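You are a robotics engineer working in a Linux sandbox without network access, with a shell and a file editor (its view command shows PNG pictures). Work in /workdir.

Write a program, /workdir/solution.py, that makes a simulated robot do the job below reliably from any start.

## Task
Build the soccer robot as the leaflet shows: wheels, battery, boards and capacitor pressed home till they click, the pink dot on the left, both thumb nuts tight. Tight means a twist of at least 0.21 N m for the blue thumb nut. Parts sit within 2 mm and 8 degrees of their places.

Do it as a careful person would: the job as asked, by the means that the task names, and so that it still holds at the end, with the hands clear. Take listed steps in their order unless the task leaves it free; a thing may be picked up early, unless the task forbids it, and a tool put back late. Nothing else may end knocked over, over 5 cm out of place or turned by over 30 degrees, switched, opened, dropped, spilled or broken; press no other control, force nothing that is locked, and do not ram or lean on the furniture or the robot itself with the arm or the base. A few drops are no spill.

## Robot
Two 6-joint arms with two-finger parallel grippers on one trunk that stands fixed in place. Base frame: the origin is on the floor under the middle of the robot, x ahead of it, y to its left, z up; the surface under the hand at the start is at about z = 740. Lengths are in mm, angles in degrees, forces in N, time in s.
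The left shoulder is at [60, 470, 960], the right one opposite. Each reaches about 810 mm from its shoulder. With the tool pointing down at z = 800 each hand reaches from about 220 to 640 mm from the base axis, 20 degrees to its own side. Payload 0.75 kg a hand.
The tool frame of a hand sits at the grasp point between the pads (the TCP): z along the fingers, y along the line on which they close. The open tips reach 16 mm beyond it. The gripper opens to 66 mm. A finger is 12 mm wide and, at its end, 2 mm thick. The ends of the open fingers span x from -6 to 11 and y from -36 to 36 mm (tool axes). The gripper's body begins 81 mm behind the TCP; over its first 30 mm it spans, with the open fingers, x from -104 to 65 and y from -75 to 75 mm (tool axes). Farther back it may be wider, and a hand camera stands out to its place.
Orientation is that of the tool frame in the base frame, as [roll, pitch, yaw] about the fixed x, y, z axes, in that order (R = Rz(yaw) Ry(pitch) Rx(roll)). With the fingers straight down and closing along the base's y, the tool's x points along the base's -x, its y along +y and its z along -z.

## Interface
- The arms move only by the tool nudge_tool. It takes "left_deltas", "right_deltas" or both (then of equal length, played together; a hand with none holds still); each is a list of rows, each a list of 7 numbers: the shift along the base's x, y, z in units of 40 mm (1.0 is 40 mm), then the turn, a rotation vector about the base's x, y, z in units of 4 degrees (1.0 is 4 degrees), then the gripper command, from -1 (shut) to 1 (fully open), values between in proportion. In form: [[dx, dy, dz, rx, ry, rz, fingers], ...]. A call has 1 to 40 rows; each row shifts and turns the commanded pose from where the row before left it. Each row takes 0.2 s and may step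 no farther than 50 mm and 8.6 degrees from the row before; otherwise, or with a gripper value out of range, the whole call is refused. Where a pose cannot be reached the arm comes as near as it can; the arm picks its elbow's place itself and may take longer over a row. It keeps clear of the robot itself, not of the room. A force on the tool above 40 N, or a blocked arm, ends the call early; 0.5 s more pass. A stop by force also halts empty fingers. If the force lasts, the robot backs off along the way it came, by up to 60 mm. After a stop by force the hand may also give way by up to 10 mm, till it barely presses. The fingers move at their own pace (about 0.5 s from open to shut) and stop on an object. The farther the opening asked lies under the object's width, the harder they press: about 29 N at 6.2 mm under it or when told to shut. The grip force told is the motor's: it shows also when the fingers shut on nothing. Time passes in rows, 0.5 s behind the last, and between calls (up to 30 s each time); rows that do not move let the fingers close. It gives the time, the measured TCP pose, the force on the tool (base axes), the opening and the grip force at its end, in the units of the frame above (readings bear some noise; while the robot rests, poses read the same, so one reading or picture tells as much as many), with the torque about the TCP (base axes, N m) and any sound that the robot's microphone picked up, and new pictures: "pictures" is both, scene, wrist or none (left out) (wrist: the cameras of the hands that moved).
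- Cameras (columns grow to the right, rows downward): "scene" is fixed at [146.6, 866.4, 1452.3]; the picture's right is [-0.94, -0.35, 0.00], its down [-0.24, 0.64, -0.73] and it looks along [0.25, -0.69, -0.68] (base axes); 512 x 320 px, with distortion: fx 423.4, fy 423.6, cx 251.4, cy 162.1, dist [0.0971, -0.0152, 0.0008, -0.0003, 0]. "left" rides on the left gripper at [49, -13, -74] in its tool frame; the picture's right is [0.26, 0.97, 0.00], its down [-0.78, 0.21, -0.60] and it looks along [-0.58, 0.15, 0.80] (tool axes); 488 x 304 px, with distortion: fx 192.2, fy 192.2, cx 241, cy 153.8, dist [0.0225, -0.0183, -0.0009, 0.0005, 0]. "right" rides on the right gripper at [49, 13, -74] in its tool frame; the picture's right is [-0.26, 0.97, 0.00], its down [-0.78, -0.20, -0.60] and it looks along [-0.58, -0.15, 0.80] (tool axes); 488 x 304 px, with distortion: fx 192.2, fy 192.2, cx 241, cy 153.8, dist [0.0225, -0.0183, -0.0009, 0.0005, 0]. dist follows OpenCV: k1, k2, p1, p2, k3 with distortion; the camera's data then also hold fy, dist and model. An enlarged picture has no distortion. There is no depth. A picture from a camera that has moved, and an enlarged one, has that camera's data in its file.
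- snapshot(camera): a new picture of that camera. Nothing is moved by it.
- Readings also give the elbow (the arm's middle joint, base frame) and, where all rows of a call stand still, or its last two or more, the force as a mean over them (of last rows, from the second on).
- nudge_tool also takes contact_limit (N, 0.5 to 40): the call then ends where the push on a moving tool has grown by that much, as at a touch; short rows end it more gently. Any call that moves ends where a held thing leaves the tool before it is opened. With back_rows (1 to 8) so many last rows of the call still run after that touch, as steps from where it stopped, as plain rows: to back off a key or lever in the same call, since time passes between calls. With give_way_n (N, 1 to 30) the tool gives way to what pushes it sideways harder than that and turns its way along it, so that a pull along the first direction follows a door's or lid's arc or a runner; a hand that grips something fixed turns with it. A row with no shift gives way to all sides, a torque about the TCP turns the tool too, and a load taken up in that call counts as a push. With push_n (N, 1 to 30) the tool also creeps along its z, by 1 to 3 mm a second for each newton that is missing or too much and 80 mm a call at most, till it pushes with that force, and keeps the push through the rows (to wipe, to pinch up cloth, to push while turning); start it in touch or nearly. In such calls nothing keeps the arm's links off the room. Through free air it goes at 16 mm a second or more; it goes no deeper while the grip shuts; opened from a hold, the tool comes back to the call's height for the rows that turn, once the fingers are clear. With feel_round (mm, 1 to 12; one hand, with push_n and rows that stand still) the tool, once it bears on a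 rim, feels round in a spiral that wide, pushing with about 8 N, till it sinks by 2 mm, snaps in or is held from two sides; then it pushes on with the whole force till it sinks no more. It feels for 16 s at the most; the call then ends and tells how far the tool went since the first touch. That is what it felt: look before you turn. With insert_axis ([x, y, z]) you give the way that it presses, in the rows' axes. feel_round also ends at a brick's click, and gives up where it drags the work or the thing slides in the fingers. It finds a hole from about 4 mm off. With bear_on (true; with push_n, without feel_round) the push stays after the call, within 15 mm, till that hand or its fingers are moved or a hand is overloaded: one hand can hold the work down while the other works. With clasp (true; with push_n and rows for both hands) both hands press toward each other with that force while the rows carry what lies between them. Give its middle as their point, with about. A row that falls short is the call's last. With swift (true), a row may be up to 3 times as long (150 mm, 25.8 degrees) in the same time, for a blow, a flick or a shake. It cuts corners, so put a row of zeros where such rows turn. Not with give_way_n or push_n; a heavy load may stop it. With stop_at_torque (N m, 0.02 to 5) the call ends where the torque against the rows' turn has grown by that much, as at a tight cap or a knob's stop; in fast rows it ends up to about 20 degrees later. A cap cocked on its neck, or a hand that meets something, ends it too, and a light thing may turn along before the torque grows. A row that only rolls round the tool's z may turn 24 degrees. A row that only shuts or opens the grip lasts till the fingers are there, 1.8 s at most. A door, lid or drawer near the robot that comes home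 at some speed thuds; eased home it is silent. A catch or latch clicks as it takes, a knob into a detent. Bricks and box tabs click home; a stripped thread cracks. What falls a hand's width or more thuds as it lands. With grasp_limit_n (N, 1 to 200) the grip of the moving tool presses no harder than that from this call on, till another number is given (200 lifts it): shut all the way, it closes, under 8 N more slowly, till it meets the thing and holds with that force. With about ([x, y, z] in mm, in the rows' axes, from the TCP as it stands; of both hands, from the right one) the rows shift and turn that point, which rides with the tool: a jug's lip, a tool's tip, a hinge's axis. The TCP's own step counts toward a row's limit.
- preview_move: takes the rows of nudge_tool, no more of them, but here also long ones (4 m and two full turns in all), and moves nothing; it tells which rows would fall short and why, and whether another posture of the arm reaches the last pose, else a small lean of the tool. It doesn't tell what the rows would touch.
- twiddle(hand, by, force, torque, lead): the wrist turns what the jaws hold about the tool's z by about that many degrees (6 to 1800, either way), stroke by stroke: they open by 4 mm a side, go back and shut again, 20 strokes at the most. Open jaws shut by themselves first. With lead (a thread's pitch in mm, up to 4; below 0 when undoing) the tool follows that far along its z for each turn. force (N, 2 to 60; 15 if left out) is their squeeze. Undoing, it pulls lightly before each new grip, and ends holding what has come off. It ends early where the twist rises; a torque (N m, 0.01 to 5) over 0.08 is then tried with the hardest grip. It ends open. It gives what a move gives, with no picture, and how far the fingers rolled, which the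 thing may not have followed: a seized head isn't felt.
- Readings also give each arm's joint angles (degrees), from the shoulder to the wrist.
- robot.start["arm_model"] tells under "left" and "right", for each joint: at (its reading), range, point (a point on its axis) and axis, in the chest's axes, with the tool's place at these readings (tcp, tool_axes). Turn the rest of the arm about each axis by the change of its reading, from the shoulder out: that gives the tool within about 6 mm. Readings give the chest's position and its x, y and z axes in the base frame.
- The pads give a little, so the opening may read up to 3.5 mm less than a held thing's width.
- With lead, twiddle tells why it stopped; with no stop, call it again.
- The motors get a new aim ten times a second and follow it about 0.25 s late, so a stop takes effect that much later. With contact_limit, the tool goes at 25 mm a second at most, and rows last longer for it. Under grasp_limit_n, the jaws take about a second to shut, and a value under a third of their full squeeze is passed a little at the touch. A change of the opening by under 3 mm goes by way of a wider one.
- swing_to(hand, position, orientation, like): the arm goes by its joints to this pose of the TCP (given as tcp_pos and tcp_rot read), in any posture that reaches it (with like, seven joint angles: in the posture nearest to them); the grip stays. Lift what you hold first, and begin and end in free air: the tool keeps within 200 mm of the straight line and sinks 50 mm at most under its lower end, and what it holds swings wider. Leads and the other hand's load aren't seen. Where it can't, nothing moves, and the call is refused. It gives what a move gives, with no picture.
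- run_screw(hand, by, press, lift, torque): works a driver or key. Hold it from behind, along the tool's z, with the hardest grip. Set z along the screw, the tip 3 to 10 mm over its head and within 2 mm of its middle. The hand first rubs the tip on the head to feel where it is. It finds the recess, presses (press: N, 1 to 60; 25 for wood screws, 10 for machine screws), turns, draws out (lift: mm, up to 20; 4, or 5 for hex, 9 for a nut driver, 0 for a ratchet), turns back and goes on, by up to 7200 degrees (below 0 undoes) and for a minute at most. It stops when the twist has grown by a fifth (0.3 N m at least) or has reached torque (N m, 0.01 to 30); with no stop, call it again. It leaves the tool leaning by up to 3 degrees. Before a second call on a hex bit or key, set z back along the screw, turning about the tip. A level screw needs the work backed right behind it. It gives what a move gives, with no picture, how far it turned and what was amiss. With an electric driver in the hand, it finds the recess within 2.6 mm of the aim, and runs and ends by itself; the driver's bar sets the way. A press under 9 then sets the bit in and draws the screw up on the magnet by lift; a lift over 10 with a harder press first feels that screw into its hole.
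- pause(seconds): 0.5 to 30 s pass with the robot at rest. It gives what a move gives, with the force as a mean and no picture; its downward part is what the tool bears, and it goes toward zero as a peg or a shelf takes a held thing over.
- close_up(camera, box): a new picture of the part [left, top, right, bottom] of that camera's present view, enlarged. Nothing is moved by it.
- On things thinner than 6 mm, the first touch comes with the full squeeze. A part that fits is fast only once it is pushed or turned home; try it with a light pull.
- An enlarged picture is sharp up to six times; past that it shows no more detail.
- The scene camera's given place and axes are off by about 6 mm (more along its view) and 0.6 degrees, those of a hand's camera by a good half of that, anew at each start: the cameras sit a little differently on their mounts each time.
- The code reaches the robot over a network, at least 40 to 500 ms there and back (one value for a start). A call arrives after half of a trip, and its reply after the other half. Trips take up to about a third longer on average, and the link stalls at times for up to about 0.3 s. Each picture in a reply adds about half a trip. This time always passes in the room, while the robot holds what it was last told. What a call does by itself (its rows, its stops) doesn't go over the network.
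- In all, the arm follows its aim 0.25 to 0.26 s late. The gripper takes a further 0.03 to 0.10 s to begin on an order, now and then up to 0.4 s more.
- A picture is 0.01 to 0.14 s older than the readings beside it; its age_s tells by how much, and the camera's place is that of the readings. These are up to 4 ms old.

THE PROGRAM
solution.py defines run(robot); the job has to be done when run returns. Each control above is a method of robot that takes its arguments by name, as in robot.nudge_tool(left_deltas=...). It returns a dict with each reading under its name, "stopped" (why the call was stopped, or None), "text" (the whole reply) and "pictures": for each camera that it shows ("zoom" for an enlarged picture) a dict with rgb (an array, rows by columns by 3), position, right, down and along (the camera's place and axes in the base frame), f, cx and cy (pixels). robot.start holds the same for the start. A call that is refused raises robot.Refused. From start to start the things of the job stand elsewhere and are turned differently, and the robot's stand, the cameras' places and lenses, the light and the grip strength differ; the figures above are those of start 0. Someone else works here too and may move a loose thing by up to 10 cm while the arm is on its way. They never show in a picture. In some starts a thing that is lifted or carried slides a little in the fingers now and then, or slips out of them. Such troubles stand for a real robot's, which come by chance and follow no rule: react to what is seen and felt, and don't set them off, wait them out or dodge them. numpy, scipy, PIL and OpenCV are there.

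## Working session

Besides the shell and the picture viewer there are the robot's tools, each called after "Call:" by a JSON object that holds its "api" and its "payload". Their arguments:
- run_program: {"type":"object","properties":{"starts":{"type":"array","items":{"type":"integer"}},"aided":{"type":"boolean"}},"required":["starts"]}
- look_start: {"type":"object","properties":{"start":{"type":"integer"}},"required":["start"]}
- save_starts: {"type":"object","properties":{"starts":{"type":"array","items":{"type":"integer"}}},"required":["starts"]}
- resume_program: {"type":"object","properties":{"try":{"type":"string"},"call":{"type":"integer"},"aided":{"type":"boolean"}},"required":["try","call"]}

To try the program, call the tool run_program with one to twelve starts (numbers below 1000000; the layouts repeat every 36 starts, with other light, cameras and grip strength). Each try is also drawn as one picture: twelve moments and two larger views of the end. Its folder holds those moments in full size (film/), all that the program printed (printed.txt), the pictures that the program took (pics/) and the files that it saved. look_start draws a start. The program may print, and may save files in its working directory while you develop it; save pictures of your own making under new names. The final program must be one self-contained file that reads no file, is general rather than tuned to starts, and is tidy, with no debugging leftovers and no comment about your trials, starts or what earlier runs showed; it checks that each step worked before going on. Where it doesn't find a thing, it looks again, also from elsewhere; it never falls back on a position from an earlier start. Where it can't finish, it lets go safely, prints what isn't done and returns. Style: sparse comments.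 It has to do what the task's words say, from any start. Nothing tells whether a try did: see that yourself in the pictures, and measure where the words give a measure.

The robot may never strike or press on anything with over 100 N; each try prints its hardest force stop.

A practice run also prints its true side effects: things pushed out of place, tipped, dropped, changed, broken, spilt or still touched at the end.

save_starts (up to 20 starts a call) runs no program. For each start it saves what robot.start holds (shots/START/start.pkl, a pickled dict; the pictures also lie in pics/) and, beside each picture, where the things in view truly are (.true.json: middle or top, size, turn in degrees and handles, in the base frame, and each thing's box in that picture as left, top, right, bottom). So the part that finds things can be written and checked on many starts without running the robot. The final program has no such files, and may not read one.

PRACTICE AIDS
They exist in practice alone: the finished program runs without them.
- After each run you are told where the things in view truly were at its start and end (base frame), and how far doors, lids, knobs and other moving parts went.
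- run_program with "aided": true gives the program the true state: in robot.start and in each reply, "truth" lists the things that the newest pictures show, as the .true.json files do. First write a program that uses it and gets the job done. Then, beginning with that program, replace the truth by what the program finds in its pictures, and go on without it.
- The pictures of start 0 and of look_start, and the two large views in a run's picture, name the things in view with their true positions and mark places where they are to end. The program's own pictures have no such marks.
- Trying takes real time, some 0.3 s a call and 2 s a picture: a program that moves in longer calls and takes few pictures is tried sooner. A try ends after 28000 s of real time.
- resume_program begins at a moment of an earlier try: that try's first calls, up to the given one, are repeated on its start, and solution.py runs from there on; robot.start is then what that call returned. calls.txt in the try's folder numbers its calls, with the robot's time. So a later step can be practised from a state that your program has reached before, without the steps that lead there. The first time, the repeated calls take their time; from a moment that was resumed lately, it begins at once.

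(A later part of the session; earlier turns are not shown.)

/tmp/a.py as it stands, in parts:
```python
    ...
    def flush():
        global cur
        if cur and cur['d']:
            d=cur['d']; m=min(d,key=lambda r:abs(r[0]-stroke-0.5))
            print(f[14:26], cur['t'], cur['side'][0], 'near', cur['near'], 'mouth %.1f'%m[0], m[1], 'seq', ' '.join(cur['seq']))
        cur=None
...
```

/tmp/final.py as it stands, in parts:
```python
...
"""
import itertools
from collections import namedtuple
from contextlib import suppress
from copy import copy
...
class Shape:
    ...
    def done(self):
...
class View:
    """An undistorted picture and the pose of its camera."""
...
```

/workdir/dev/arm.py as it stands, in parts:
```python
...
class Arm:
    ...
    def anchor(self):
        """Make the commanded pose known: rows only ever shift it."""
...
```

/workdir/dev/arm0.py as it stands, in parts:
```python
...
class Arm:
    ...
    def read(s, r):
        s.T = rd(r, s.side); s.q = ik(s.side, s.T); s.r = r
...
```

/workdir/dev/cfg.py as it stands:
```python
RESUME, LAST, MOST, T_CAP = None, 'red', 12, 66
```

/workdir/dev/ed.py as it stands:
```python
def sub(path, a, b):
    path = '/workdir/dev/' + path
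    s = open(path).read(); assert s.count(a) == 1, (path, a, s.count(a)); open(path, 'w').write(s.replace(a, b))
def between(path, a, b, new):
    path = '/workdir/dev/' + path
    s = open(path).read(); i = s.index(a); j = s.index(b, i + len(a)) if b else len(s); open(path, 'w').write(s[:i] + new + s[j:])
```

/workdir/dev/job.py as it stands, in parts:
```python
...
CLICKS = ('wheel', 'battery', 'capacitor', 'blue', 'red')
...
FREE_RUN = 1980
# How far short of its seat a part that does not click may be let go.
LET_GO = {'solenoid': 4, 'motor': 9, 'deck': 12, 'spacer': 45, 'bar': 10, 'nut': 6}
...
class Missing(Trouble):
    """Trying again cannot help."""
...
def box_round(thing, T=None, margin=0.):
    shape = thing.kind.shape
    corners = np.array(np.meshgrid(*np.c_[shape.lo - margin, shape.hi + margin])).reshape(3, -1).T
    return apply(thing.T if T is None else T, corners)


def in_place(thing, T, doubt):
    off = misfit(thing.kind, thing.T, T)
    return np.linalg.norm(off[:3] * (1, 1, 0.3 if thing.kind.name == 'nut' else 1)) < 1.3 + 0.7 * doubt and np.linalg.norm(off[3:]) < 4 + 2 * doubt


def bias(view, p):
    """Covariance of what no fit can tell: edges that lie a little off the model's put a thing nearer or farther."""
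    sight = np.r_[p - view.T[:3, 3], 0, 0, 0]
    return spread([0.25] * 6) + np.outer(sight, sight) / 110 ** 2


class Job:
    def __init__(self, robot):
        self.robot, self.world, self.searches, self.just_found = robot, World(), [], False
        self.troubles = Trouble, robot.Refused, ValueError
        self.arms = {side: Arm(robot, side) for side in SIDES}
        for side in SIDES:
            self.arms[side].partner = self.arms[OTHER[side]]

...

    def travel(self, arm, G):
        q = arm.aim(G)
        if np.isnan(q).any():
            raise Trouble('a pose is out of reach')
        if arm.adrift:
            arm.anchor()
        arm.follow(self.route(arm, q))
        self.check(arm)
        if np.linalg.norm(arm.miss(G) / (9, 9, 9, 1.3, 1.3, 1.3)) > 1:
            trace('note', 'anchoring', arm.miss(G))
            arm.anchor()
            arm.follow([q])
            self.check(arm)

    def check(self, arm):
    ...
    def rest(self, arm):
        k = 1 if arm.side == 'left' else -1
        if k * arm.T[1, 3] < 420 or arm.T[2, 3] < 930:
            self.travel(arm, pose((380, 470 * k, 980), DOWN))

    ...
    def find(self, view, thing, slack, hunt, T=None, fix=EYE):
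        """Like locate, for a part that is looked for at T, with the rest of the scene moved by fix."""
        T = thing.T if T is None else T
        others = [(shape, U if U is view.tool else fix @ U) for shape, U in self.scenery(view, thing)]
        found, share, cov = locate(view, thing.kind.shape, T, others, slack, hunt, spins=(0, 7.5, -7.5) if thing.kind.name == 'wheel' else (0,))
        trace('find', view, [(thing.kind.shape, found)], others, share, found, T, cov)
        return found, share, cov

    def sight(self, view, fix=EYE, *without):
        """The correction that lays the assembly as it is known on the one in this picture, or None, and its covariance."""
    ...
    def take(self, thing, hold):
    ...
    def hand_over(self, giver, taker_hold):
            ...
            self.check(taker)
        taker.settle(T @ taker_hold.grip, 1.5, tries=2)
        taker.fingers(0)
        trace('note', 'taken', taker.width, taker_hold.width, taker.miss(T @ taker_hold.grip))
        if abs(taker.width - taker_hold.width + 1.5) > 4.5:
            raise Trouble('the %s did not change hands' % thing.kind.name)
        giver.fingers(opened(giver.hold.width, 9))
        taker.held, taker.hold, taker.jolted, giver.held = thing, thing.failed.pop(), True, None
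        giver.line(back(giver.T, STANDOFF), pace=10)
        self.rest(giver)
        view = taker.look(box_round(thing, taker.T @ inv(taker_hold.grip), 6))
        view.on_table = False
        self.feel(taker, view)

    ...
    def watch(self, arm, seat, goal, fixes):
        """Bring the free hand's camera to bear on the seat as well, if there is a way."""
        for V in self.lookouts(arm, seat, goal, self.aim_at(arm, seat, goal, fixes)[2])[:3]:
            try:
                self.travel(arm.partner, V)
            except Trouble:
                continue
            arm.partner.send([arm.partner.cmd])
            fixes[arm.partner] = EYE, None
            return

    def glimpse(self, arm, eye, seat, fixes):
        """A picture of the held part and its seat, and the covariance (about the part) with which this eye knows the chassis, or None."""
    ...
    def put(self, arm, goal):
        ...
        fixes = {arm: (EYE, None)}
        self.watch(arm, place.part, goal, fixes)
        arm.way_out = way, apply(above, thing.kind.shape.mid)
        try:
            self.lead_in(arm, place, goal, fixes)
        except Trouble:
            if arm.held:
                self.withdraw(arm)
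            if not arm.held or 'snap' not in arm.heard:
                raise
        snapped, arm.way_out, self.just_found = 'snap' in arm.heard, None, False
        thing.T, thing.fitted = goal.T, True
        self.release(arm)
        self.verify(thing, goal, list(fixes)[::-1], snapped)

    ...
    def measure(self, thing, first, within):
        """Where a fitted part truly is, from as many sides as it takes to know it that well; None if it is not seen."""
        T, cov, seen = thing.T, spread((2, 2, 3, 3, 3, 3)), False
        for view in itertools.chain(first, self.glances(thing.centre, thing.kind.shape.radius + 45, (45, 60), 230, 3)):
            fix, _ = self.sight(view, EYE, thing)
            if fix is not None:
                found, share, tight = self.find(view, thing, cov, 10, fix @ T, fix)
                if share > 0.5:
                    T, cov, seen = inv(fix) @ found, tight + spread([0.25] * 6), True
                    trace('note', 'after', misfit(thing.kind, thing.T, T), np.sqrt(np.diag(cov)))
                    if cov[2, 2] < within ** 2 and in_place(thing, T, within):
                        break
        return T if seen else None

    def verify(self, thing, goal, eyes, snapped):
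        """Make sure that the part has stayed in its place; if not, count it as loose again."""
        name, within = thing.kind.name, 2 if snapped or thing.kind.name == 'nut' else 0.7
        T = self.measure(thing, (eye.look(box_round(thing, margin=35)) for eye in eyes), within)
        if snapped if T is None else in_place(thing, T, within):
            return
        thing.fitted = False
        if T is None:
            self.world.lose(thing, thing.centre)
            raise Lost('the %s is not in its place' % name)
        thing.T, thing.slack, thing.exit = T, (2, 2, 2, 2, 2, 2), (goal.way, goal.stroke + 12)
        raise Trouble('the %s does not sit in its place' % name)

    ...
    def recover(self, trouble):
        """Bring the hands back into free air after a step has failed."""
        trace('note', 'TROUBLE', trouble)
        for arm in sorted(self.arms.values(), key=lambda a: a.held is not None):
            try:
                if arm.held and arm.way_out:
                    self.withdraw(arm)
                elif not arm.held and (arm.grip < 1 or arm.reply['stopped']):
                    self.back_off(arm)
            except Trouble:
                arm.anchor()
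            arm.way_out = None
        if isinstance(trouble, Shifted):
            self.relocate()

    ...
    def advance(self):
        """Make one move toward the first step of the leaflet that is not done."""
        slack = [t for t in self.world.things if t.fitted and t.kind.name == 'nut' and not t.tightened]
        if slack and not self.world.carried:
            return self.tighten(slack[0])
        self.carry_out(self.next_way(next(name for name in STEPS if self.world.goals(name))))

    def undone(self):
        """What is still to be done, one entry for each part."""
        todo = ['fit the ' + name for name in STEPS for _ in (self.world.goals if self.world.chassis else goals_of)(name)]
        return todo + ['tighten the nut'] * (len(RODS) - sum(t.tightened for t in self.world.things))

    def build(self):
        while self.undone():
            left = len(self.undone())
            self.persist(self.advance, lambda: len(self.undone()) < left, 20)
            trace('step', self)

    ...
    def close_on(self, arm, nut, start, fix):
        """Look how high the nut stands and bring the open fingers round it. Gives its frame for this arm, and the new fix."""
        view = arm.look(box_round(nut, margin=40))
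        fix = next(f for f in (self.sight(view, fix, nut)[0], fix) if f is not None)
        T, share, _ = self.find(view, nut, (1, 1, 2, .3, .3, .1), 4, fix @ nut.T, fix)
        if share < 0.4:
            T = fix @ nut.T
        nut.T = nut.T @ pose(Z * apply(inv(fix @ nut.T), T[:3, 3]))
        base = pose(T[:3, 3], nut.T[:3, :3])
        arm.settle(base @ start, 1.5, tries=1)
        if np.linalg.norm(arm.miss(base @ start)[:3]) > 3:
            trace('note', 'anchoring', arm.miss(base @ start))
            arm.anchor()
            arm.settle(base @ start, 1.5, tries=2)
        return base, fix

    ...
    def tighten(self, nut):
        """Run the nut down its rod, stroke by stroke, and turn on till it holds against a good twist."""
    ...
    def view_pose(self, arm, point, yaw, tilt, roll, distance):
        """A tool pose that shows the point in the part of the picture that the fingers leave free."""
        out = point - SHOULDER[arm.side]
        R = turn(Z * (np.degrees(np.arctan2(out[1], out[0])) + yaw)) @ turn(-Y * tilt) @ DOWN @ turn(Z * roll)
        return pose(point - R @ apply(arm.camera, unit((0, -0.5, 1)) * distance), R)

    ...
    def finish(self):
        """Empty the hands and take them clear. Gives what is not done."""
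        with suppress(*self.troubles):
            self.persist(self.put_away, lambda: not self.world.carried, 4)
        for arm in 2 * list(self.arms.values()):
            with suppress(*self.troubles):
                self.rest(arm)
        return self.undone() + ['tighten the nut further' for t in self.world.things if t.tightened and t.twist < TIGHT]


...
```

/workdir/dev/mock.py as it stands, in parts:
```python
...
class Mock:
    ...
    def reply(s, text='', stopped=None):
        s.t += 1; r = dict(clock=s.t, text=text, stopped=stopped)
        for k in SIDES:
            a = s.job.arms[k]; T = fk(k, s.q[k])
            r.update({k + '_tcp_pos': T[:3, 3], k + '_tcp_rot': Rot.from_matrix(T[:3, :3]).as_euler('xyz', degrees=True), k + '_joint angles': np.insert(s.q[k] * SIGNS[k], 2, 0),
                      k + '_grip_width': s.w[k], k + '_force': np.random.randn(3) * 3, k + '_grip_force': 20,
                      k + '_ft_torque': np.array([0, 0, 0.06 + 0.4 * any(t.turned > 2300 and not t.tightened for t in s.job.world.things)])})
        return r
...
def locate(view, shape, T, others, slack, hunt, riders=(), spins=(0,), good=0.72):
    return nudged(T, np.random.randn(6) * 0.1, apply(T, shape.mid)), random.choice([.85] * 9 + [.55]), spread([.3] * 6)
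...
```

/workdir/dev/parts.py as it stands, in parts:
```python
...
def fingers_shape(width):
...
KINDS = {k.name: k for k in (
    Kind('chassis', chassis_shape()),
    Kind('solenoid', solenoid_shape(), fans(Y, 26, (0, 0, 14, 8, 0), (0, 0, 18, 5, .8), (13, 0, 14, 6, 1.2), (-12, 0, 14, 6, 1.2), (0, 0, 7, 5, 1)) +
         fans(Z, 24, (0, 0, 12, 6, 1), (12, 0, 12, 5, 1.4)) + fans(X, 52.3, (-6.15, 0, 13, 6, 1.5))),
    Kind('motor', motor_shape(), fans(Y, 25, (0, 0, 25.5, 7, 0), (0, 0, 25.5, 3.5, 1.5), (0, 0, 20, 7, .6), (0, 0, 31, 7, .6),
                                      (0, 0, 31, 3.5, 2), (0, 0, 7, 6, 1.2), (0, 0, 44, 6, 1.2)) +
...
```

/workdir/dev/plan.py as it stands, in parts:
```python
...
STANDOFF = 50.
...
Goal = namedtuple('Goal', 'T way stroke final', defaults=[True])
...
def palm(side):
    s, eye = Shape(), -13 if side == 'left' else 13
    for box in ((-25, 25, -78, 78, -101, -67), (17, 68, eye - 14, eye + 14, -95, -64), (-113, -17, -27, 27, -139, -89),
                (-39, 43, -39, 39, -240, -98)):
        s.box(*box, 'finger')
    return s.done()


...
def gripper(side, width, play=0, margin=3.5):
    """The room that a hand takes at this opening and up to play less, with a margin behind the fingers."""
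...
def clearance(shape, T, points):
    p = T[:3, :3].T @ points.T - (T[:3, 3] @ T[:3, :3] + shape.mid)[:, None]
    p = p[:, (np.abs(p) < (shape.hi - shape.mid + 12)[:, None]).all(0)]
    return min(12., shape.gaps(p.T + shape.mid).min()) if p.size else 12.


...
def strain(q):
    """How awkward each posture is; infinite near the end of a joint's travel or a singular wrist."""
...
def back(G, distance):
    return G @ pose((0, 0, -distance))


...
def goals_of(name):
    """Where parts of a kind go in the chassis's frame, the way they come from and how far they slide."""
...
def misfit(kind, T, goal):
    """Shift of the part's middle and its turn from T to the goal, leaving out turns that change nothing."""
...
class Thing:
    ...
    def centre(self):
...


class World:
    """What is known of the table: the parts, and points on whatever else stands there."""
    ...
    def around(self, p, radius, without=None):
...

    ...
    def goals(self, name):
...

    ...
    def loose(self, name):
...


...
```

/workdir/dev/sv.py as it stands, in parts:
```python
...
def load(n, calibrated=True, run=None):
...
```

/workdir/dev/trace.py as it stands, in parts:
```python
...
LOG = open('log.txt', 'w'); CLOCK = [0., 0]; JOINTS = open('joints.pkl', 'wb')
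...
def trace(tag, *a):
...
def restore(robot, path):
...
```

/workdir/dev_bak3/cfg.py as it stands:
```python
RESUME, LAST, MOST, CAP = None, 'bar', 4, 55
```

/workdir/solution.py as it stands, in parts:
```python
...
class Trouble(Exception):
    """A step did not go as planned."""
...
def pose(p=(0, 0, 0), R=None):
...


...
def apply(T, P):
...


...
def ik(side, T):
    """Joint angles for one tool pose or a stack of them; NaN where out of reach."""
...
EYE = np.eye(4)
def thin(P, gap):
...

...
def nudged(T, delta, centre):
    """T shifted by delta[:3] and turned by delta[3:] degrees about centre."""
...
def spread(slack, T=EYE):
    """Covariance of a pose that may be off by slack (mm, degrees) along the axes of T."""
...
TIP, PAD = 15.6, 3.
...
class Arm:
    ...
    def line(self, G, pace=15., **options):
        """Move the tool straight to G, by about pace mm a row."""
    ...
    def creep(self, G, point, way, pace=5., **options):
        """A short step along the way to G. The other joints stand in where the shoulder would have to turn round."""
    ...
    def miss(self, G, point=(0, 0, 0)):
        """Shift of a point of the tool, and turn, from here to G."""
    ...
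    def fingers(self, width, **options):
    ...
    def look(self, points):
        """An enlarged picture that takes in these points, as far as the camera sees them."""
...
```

```bash
cd /workdir; cp -r dev dev_bak4; cd dev; cat > x.py <<'E'
from ed import *
sub('job.py', """        giver.line(back(giver.T, STANDOFF), pace=10)
        self.rest(giver)
""", """        giver.line(back(giver.T, STANDOFF), pace=10)
        taker.take(giver.reply)
        self.check(taker)
        self.rest(giver)
""")
sub('job.py', """        trace('note', 'TROUBLE', trouble)
        for arm in""", """        trace('note', 'TROUBLE', trouble)
        tangled = 'other arm' in str(trouble)
        for arm in""")
sub('job.py', """                elif not arm.held and (arm.grip < 1 or arm.reply['stopped']):
""", """                elif arm.held and tangled:
                    arm.line(back(arm.T, 40), pace=8, free=False)
                elif not arm.held and (arm.grip < 1 or arm.reply['stopped'] or tangled):
""")
sub('job.py', """            fixes[arm.partner] = EYE, None
            return
""", """            fixes[arm.partner] = EYE, None
            if arm.held.kind.name not in ('motor', 'wheel') or self.glimpse(arm, arm.partner, seat, fixes)[1] is not None:
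                return
""")
sub('job.py', """            if not arm.held or 'snap' not in arm.heard:
                raise
""", """            if not arm.held or 'snap' not in arm.heard:
                self.suspects = [t for t in self.world.things if name == 'wheel' and t.fitted and t.kind.name == 'motor'
                                 and np.linalg.norm(t.centre - goal.T[:3, 3]) < 30]
                raise
""")
sub('job.py', "self.robot, self.world, self.searches, self.just_found = robot, World(), [], False", "self.robot, self.world, self.searches, self.suspects, self.just_found = robot, World(), [], [], False")
sub('job.py', """                found, share, tight = self.find(view, thing, cov, 10, fix @ T, fix)
                if share > 0.5:
""", """                found, share, tight = self.find(view, thing, cov, 10, fix @ T, fix)
                for start in tipped(thing.T) if thing.kind.name == 'motor' and share < 0.7 else ():
                    other = self.find(view, thing, loose, 10, fix @ start, fix)
                    if other[1] > max(share + 0.15, 0.65):
                        found, share, tight = other
                if share > 0.5:
""")
sub('job.py', """        T, cov, seen = thing.T, spread((2, 2, 3, 3, 3, 3)), False
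""", """        T, seen = thing.T, False
        cov = loose = spread((2, 2, 3, 3, 3, 3))
""")
sub('job.py', """def bias(view, p):""", '''def tipped(T):
    """The poses of a motor that has one of its ends up on a wall of the cradle at T."""
    across = np.cross(T[:3, 2], Z)
    return [nudged(T, np.r_[0, 0, 0, angle * across], apply(T, (0, 0, end))) for angle, end in ((-18, 50), (15, 0))]


def bias(view, p):''')
sub('job.py', '''    def verify(self, thing, goal, eyes, snapped):
        """Make sure that the part has stayed in its place; if not, count it as loose again."""
        name, within = thing.kind.name, 2 if snapped or thing.kind.name == 'nut' else 0.7
        T = self.measure(thing, (eye.look(box_round(thing, margin=35)) for eye in eyes), within)
        if snapped if T is None else in_place(thing, T, within):
''', '''    def press_down(self, motor, T):
        """Press the raised end of a motor into its cradle with the fingertips: lifting a wedged one takes the chassis along."""
        top, tip = apply(motor.T, (0, 0, 42 if T[2, 2] > 0 else 8)) + 12.5 * Z, np.array([PAD, 0, TIP])
        points, options = thin(np.vstack(self.world.around(top, 500, motor)), 4), []
        for arm, yaw, tilt, roll in itertools.product(self.arms.values(), range(-120, 121, 20), (0, 15, 30), (0, 60, -60)):
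            R = self.view_pose(arm, top, yaw, tilt, roll, 0)[:3, :3]
            G = pose(top - R @ tip, R)
            cost = np.inf if arm.held else max(strain(ik(arm.side, pose(Z * height) @ G)) for height in (0, 70)) + tilt / 10
            if cost < 12:
                gap = min(clearance(gripper(arm.side, 66 if height > 50 else 6), pose(Z * height) @ G, points) for height in (0, 20, 45, 70))
                options += [(cost - gap / 2, arm, G)] * int(gap > 2.5)
        if not options:
            raise Trouble('no hand gets at the motor')
        _, arm, G = min(options, key=lambda o: o[0])
        self.rest(arm.partner)
        arm.grip = 1.
        self.travel(arm, pose(Z * 70) @ G)
        fix = self.sight(arm.look(box_round(motor, margin=45)), EYE, motor)[0]
        G = G if fix is None else fix @ G
        arm.fingers(6)
        arm.line(pose(Z * 24) @ G, pace=8)
        was, left = np.inf, 24
        while left < was - 0.7:
            arm.creep(pose(Z * max(left - 8, -6)) @ G, tip, Z, pace=3, free=False)
            self.check(arm)
            was, left = left, -arm.miss(G, tip)[2]
            trace('note', 'pressed', left, arm.miss(G, tip), arm.force)
        arm.line(pose(Z * 70) @ G, pace=8, free=False)

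    def verify(self, thing, goal, eyes, trusted):
        """Make sure that the part has stayed in its place; if not, count it as loose again. A trusted part need not be seen."""
        name = thing.kind.name
        within = 2 if name == 'nut' or trusted and name in CLICKS else 0.7
        T = self.measure(thing, (eye.look(box_round(thing, margin=35)) for eye in eyes), within)
        if name == 'motor' and T is not None and not in_place(thing, T, within):
            try:
                self.press_down(thing, T)
            except Lost:
                self.suspects.append(thing)
                raise
            except Trouble as trouble:
                self.recover(trouble)
            T, trusted = self.measure(thing, (), within), False
        if trusted if T is None else in_place(thing, T, within):
''')
sub('job.py', """        if slack and not self.world.carried:
            return self.tighten(slack[0])
""", """        if slack and not self.world.carried:
            return self.tighten(slack[0])
        if self.suspects:
            motor = self.suspects.pop()
            self.verify(motor, Goal(motor.T, Z, 18), (), True)
""")
sub('job.py', "lambda: len(self.undone()) < left, 20)", "lambda: len(self.undone()) < left, 24)")
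E
python3 x.py; grep -n "def restore" -A16 trace.py; grep -n "def around" -A10 plan.py; cd ..; CAP=12 MOST=4 ./go motor 046_start32 274;  python3 dev/lint.py solution.py
```

```text
71:def restore(robot, path):
72-    d = pickle.load(open(path, 'rb')); job = Job.__new__(Job); job.robot = Counting(robot, d['n']); w = job.world = World(); job.arms = {}; job.searches = []; job.troubles = Trouble, robot.Refused, ValueError; job.just_found = False
73-    for s in SIDES:
74-        a = job.arms[s] = Arm.__new__(Arm); a.adrift = a.jolted = False; a.way_out = None; vars(a).update(d['arms'][s]); a.robot, a.reply, a.held, a.hold = job.robot, robot.start, None, None
75-    for s in SIDES: job.arms[s].partner = job.arms[OTHER[s]]
76-    CLOCK[0] = robot.start['clock']
77-    for name, v in d['things']:
78-        t = Thing(KINDS[name], None); vars(t).update(v); w.things.append(t)
79-        if name == 'chassis': w.chassis = t
80-    for t in w.things:
81-        if t.fitted and t is not w.chassis: t.T = min((w.chassis.T @ g.T for g in goals_of(t.kind.name)), key=lambda T: np.linalg.norm(T[:3, 3] - t.T[:3, 3]))
82-    vars(w).update(d['world']); w.last_seen = d['world'].get('last_seen', {})
83-    return job
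84-import glob
85-def which(robot):
86-    for f in glob.glob('/workdir/shots/*/start.pkl'):
87-        if np.allclose(pickle.load(open(f, 'rb'))['pictures']['left']['f'], robot.start['pictures']['left']['f'], 0, 1e-6) and robot.start['left_tcp_pos'] == pickle.load(open(f, 'rb'))['left_tcp_pos']: return int(f.split('/')[-2])
303:    def around(self, p, radius, without=None):
304-        solid = [apply(t.T, t.kind.points) for t in self.things if t is not without and np.linalg.norm(t.centre - p) < radius + 60]
305-        solid = np.vstack(solid + [BODY])
306-        return [P[np.linalg.norm(P - p, axis=1) < radius] for P in (solid, self.clutter)]
307-
308-    def near(self, thing, T, counted):
309-        """Points on the parts round a part at T (with its own, if counted), on clutter, and on all that is tall."""
310-        p, size = apply(T, thing.kind.shape.mid), thing.kind.shape.radius
311-        solid, vague = self.around(p, 260 + size, thing)
312-        close = np.linalg.norm(solid - p, axis=1) < size + 22
313-        solid = np.vstack([solid[close], thin(solid[~close], 6), *[apply(T, thing.kind.points)] * counted])
unused: ['overlay', 'nut_truth']
unknown attrs: set()
twice: ['run']
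```

```bash
cd /workdir; sed -i 's/job.searches = \[\];/job.searches = []; job.suspects = [];/' dev/trace.py; awk '$2>622 && $2<634' runs/046_start32/calls.txt; cat > dev/t11.py <<'E'
def run(robot):
    job = restore(robot, RESUME); w = job.world
    for a in job.arms.values(): a.take(robot.start); a.cmd = a.q; a.adrift = True; a.grip = 1.
    goal = max(w.goals('motor'), key=lambda g: g.T[:3, 2] @ (-0.57, 0.82, 0))
    m = min(w.loose('motor'), key=lambda t: np.linalg.norm(t.centre[:2] - (676, 236)))
    m.T, m.fitted = goal.T, True
    try:
        for a in job.arms.values(): a.anchor()
        job.verify(m, goal, list(job.arms.values()), False); print('OK')
    except Enough: pass
    except Exception: traceback.print_exc(file=LOG); print(traceback.format_exc()[-300:])
    LOG.flush()
E
echo "RESUME, LAST, MOST, T_CAP = '/workdir/runs/046_start32/s0274.pkl', 'all', 4, 4" > dev/cfg.py; ./mk cfg.py t11.py
cat > dev/x4.py <<'E'
exec(open('/workdir/dev/sv.py').read())
import time
def frame(run,n):
    d=pickle.load(open(f'/workdir/runs/{run}/f{n:03d}.pkl','rb'))
    v=View(dict(rgb=cv2.imdecode(d['rgb'],1),f=d['f'],cx=d['c'][0],cy=d['c'][1],right=d['T'][:3,0],down=d['T'][:3,1],along=d['T'][:3,2],position=d['T'][:3,3])); v.T=d['T']; v.on_table=d['on_table']
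    sh=lambda s: KINDS[s].shape if isinstance(s,str) else palm(s[1]) if s[0]=='palm' else fingers_shape(round(s[1],1))
    return v,[(sh(s),T) for s,T in d['things']],[(sh(s),T) for s,T in d['others']],d
M=KINDS['motor']
for run,ns,dirn in (('046_start62',(242,259,266,240),(-0.57,-0.82,0)),('046_start32',(88,90,92,94),None)):
    for n in ns:
        v,things,others,d=frame(run,n)
        if dirn is None:
            T=things[0][1]@max(goals_of('motor'),key=lambda g:(things[0][1]@g.T)[:3,2]@(-0.57,0.82,0)).T; oth=things+others
        else:
            k=max((i for i,(s,U) in enumerate(things) if s is M.shape),key=lambda i:things[i][1][:3,2]@dirn); T=things[k][1]; oth=things[:k]+things[k+1:]+others
        for S in [T]+tipped(T):
            F,share,cov=locate(v,M.shape,S,oth,spread((2,2,3,3,3,3)),10)
            print(run,n,'%.2f'%share,misfit(M,T,F).round(1),'slope %.0f'%np.degrees(np.arcsin(F[2,2])),end=' | ')
        print()
E
head -3 dev/tools.py; ./py dev/x4.py 2>&1 | sed 's/046_start//g'
```

```text
320 622.8 s nudge_tool
321 623.1 s close_up
322 623.7 s close_up
323 625.2 s nudge_tool
324 626.4 s nudge_tool
325 628.4 s nudge_tool
326 630.0 s nudge_tool
327 630.3 s close_up
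328 631.0 s close_up
import pickle, glob, sys, time, json
def trace(*a, **k): pass
for f in ('kin', 'vis', 'parts', 'arm', 'plan', 'find', 'job'):
62 242 0.93 [ 0.2 -0.9  2.9 -4.5  3.1  0.5] slope 6 | 62 242 0.38 [-2.6  1.  -0.3 13.5 -9.3  0.2] slope -16 | 62 242 0.49 [  0.1   1.    4.3 -10.9   7.5  -2.9] slope 14 | 
62 259 0.95 [-0.5 -1.6  2.6 -5.3  3.6  0.2] slope 6 | 62 259 0.40 [ -2.8   0.9   2.5  15.2 -10.5   1.3] slope -19 | 62 259 0.54 [ -1.5   0.9   8.8 -11.3   7.8  -0.9] slope 13 | 
62 266 0.97 [-0.5 -1.2  3.9 -6.3  4.3  0.1] slope 7 | 62 266 0.41 [-2.6 -1.6  6.4 13.6 -9.4  4.4] slope -17 | 62 266 0.67 [ -1.7  -0.9   7.1 -12.1   8.3  -2.3] slope 14 | 
62 240 0.66 [-0.3  0.4  4.  -1.9  1.2 -1.3] slope 3 | 62 240 0.48 [ -1.1   0.5   7.   14.7 -10.   -0.6] slope -17 | 62 240 0.62 [  1.   -3.1   7.5 -11.8   8.   -0.4] slope 15 | 
32 88 0.53 [-0.3  0.5  2.5 -0.4 -0.3 -1.2] slope -1 | 32 88 0.95 [ -0.3   0.4   1.4 -14.2 -10.2   0.7] slope -18 | 32 88 0.49 [ 1.2 -1.1  9.3 11.3  8.  -1.4] slope 14 | 
32 90 0.52 [-1.5 -0.9  5.8 -2.9 -2.  -0.1] slope -4 | 32 90 0.86 [ -0.8   0.4   3.3 -12.2  -8.7  -0.7] slope -15 | 32 90 0.47 [ 1.3 -2.3 14.  11.7  8.4 -0.6] slope 14 | 
32 92 0.69 [-1.3 -0.7 -1.9  1.1  0.8  0.1] slope 1 | 32 92 0.80 [ -0.1   1.    3.8 -12.9  -9.2  -0.6] slope -16 | 32 92 0.33 [ 5.9 -1.4 12.  13.4  9.6  0.3] slope 16 | 
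32 94 0.64 [-0.3 -0.8 -2.   0.4  0.3 -0.1] slope 0 | 32 94 0.88 [ -0.1   1.4   3.8 -12.6  -8.9   1.7] slope -16 | 32 94 0.51 [ 1.2  1.3 13.8 12.9  9.2  1.6] slope 16 | 
```

Call:
{"api": "resume_program", "payload": {"try": "046_start32", "call": 326}}

```text
start 32: the program ran to its end; ended at 727 s after 33 calls; force stops 0; side effects: none; picture: runs/047_start32/film.png
truly, at the start (base frame, mm): gear motor middle [376.0, 318.0, 774.0], turned -56.0 degrees; gear motor middle [376.0, 203.0, 774.0], turned -137.0 degrees; gear motor middle [683.0, 141.0, 774.0], turned -7.0 degrees; gear motor middle [676.0, 236.0, 774.0], turned 173.0 degrees; kicker solenoid middle [363.0, 86.0, 752.0], turned 96.0 degrees; green circuit deck middle [633.0, -235.0, 766.0], turned -90.0 degrees; black marker bar middle [415.0, -265.0, 756.0], turned -90.0 degrees; white spacer middle [436.0, -82.0, 760.0], turned -121.0 degrees; white spacer middle [343.0, -333.0, 760.0], turned -64.0 degrees; yellow robot wheel middle [459.0, 146.0, 748.0], turned -75.0 degrees; yellow robot wheel middle [447.0, 287.0, 748.0], turned -91.0 degrees; yellow robot wheel middle [464.0, 386.0, 748.0], turned 108.0 degrees; yellow robot wheel middle [663.0, 332.0, 748.0], turned -52.0 degrees; orange battery middle [637.0, -388.0, 753.0], turned -144.0 degrees; red driver board middle [494.0, -203.0, 768.0], turned -90.0 degrees; blue control board middle [494.0, -279.0, 768.0], turned -90.0 degrees
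truly, at the end (base frame, mm): gear motor middle [376.0, 318.0, 774.0], turned -56.0 degrees; gear motor middle [514.0, 42.0, 788.0], turned -145.0 degrees; gear motor middle [683.0, 141.0, 774.0], turned -7.0 degrees; gear motor middle [514.0, -62.0, 789.0], turned 145.0 degrees; kicker solenoid middle [497.0, -11.0, 786.0], turned -90.0 degrees; green circuit deck middle [633.0, -235.0, 766.0], turned -90.0 degrees; black marker bar middle [415.0, -265.0, 756.0], turned -90.0 degrees; white spacer middle [436.0, -82.0, 760.0], turned -121.0 degrees; white spacer middle [343.0, -333.0, 760.0], turned -64.0 degrees; yellow robot wheel middle [459.0, 146.0, 748.0], turned -75.0 degrees; yellow robot wheel middle [447.0, 287.0, 748.0], turned -91.0 degrees; yellow robot wheel middle [464.0, 386.0, 748.0], turned 108.0 degrees; yellow robot wheel middle [663.0, 332.0, 748.0], turned -52.0 degrees; orange battery middle [637.0, -388.0, 753.0], turned -144.0 degrees; red driver board middle [494.0, -203.0, 768.0], turned -90.0 degrees; blue control board middle [494.0, -279.0, 768.0], turned -90.0 degrees
OK
```

```bash
cd /workdir; for r in runs/045_start2[124589] runs/045_start30; do grep "SAVED" $r/log.txt | tail -3 | cut -d' ' -f1,3,5,7 | tr '\n' '|'; tail -1 $r/log.txt | cut -c1-30; done; grep "pressed\|after" runs/047_start32/log.txt | cut -c1-110; grep -n "clock" dev/job.py dev/arm.py; cat dev/final.py | head -30
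```

```text
2686 2 1290 84|2874 1 1402 93|3193 0 1558 109|3201 FINISHED [] 0.55 0.34
2633 2 1154 80|2700 1 1188 82|3059 0 1348 97|3068 FINISHED [] 0.37 0.35
2903 2 1270 89|2981 1 1306 92|3396 0 1509 112|3405 FINISHED [] 0.36 0.47
2584 2 1166 81|2655 1 1201 83|3027 0 1375 102|3036 FINISHED [] 0.40 0.39
2999 3 1464 97|3285 2 1591 110|3347 1 1624 111|3495.3 ENOUGH
2510 2 1172 76|2627 1 1242 81|2992 0 1420 100|3000 FINISHED [] 0.39 0.39
2576 2 1104 76|2687 1 1166 81|3043 0 1328 98|3052 FINISHED [] 0.34 0.34
632 after [-0.8  1.8  0.5 -2.1 -1.5 -0.8] [0.3 0.5 1.3 2.5 2.8 0.8]
632 after [-0.   2.5  3.9 -4.9 -3.4 -0.1] [0.4 0.6 0.5 3.4 4.8 0.8]
652 after [-0.1  2.6  3.6 -5.3 -3.8 -0.5] [0.3 0.4 0.3 3.4 4.7 0.7]
668 after [-0.1  2.2  3.2 -5.8 -4.1 -0.2] [0.4 0.6 0.5 2.8 3.8 0.8]
685 after [-0.1  2.   3.2 -5.8 -4.1  0.2] [0.7 0.3 0.4 5.  7.1 1.4]
697 pressed 14.0 [  0.5   0.5 -14.   -0.1  -0.2  -0. ] [ 2.7 -2.7  2.2]
699 pressed 4.6 [-0.1  0.4 -4.6 -0.  -0.3  0.1] [ 0.3 -1.4  2.7]
700 pressed 3.8 [-1.6  1.9 -3.8  0.4  0.6  0.2] [ 0.8 -0.7  9. ]
702 pressed 3.8 [-2.1  2.3 -3.8  0.7  0.6 -0. ] [-0.2  0.3 10. ]
711 after [ 0.3  0.2  0.1  0.7  0.5 -0.8] [0.3 1.3 0.9 1.8 2.5 0.8]
726 after [ 0.3  0.3  0.1  0.2  0.2 -0.3] [0.3 0.4 0.3 1.8 2.5 0.5]
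import ast, sys
HEAD = '''"""Builds the soccer robot of the leaflet with two arms.

The hand cameras find the parts by laying edge models of them on their pictures, and the same fits on the chassis tell
the arms' errors. Each part is led into its seat under sight, then checked there by ear and eye; a step that fails is
planned anew from where the part then is.
"""
'''
src = ''.join(open(f'/workdir/dev/{n}.py').read() for n in 'kin vis parts arm plan find job'.split())
drop = set()
for node in ast.walk(ast.parse(src)):
    if isinstance(node, ast.Expr) and isinstance(node.value, ast.Call) and getattr(node.value.func, 'id', '') == 'trace':
        drop |= set(range(node.lineno, node.end_lineno + 1))
out = HEAD + ''.join(l for k, l in enumerate(src.splitlines(True), 1) if k not in drop)
compile(out, 'solution.py', 'exec')
open(sys.argv[1] if len(sys.argv) > 1 else '/workdir/solution.py', 'w').write(out)
print(len(out.splitlines()), 'lines')
```

```bash
cd /workdir/dev; cat > x.py <<'E'
from ed import *
sub('job.py', "# How far short of its seat", "# Seconds of real time after which the work is given up, so that the hands can still be emptied and taken clear.\nPATIENCE = 7620\n# How far short of its seat")
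sub('job.py', "        self.troubles = Trouble, robot.Refused, ValueError\n", "        self.troubles, self.quit_at = (Trouble, robot.Refused, ValueError), time.monotonic() + PATIENCE\n")
sub('job.py', "    def travel(self, arm, G):\n", "    def mind_time(self):\n        if time.monotonic() > self.quit_at:\n            raise Missing('the time is up')\n\n    def travel(self, arm, G):\n        self.mind_time()\n")
sub('job.py', "        view = arm.look(box_round(nut, margin=40))\n", "        self.mind_time()\n        view = arm.look(box_round(nut, margin=40))\n")
sub('job.py', '''Gives what is not done."""\n        with''', '''Gives what is not done."""\n        self.quit_at = np.inf\n        with''')
sub('kin.py', "import itertools\n", "import itertools\nimport time\n")
sub('trace.py', "job.searches = [];", "job.searches = []; job.quit_at = np.inf;")
E
python3 x.py; cd ..; ./go all; (timeout 40 ./py dev/mock.py 045_start20 952 6 3 2>&1 | tail -4 > /tmp/m2.txt) & (timeout 40 ./py dev/mock.py 046_start35 $(ls runs/046_start35/s0*.pkl | tail -1 | grep -o "0[0-9]*.pkl" | sed 's/.pkl//; s/^0//') 1 5 2>&1 | tail -4 > /tmp/m1.txt); wait; cat /tmp/m1.txt /tmp/m2.txt; python3 dev/final.py; python3 dev/lint.py solution.py; grep -c "trace" solution.py; head -20 solution.py; timeout 20 ./py dev/smoke.py | tail -3
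```

```text
['fit the deck', 'fit the battery', 'fit the capacitor'] 0 cpu 12
2751 lines
unused: []
unknown attrs: set()
twice: []
1
"""Builds the soccer robot of the leaflet with two arms.

The hand cameras find the parts by laying edge models of them on their pictures, and the same fits on the chassis tell
the arms' errors. Each part is led into its seat under sight, then checked there by ear and eye; a step that fails is
planned anew from where the part then is.
"""
import itertools
import time
from collections import namedtuple
from contextlib import suppress
from copy import copy
from functools import lru_cache

import numpy as np
import cv2
from scipy.spatial import ConvexHull, cKDTree
from scipy.spatial.transform import Rotation as Rot

X, Y, Z = np.eye(3)
DOWN = np.diag([-1., 1., -1.])
```

```bash
cd /workdir; cp solution.py /tmp/clean.py; ./go all; time (timeout -s INT 25 ./py dev/mock.py 045_start20 952 6 3 2>&1 | tail -12); tail -5 /tmp/mock/log.txt | cut -c1-150; grep -c . /tmp/mock/log.txt; grep "TROUBLE\|WAY" /tmp/mock/log.txt | cut -c1-100 | tail -12; cp /tmp/clean.py solution.py; grep -n "trace" solution.py | cut -c1-100
```

```text
  File "solution.py", line 2551, in persist
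  File "solution.py", line 2569, in advance
  File "solution.py", line 2542, in carry_out
  File "solution.py", line 2378, in put
  File "solution.py", line 2208, in watch
  File "solution.py", line 2194, in lookouts
  File "solution.py", line 1997, in viewpoints
  File "solution.py", line 2674, in view_pose
  File "solution.py", line 35, in pose
    if random.random() < 0.015: stopped = 'force'; s.T = {j: fk(j, s.q[j]) for j in SIDES}
    
KeyboardInterrupt
238 anchoring [ 1.3  1.8 21.5  2.  -1.5  0. ]
241 #114 sight 0.85 moved [ 0.  -0.1 -0.1] [-0.2  0.   0.1] sd 0.3 
241 #115 find 0.55 moved [ 0.  -0.1  0. ] [-0.1 -0.  -0. ] sd 0.3 
241 #116 find 0.85 moved [-0.  -0.1  0. ] [ 0.1  0.1 -0. ] sd 0.3 
241 aim [ -0.2   0.4 -20.9   4.6   8.7   0. ] [1.  0.9 1.2 0.7 0.7 0.7]
264
0 WAY bar right 0.4 True None [ 0.   0.  -1.   0.   3.  13.6]
5 WAY bar right 0.0 True None [-0.   0.  -1.   0.   3.  13.9]
25 WAY nut right 1.2 True None [-0.6  0.  -0.8  9.4  0.  16.1]
33 WAY nut right 0.8 True None [-0.5  0.4 -0.8  8.2 -5.2 16. ]
106 TROUBLE the nut does not run down its thread
110 WAY nut left 0.3 True None [-0.3  0.  -0.9  6.6  0.  18.9]
116 WAY nut left 0.2 True None [-0.3 -0.2 -0.9  5.6  3.4 18.9]
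231 WAY nut right 2.1 True None [-0.5  0.  -0.9  8.1  0.  17.6]
237 WAY nut right 0.4 True None [ 0.3 -0.4 -0.9 -4.4  7.  17.8]
2192:                options.append((cost + 5 * np.sqrt(np.trace(tip @ self.promise(arm, entry, V @ 
real	0m25.216s
user	0m18.889s
sys	0m0.487s
```

```bash
cd /workdir; ps aux --sort=-%cpu | head -4 | cut -c1-130; cmp solution.py /tmp/clean.py; tail -12 solution.py
```

```text
USER       PID %CPU %MEM    VSZ   RSS TTY      STAT START   TIME COMMAND
root     16822  0.9  0.0      0     0 ?        I    13:15   2:10 [kdamond.0]
root         1  0.6  0.3  67824 15464 ?        S<Ll Dec23   8:34 /process_api --firecracker-init --addr 0.0.0.0:2024 --max-ws-buff
                self.rest(arm)
        return self.undone() + ['tighten the nut further' for t in self.world.things if t.tightened and t.twist < TIGHT]


def run(robot):
    job = Job(robot)
    try:
        job.work()
    except Exception as error:
        print('Stopped:', error)
    left = job.finish()
    print('Not done: ' + ', '.join(left) if left else 'The soccer robot is built.')
```

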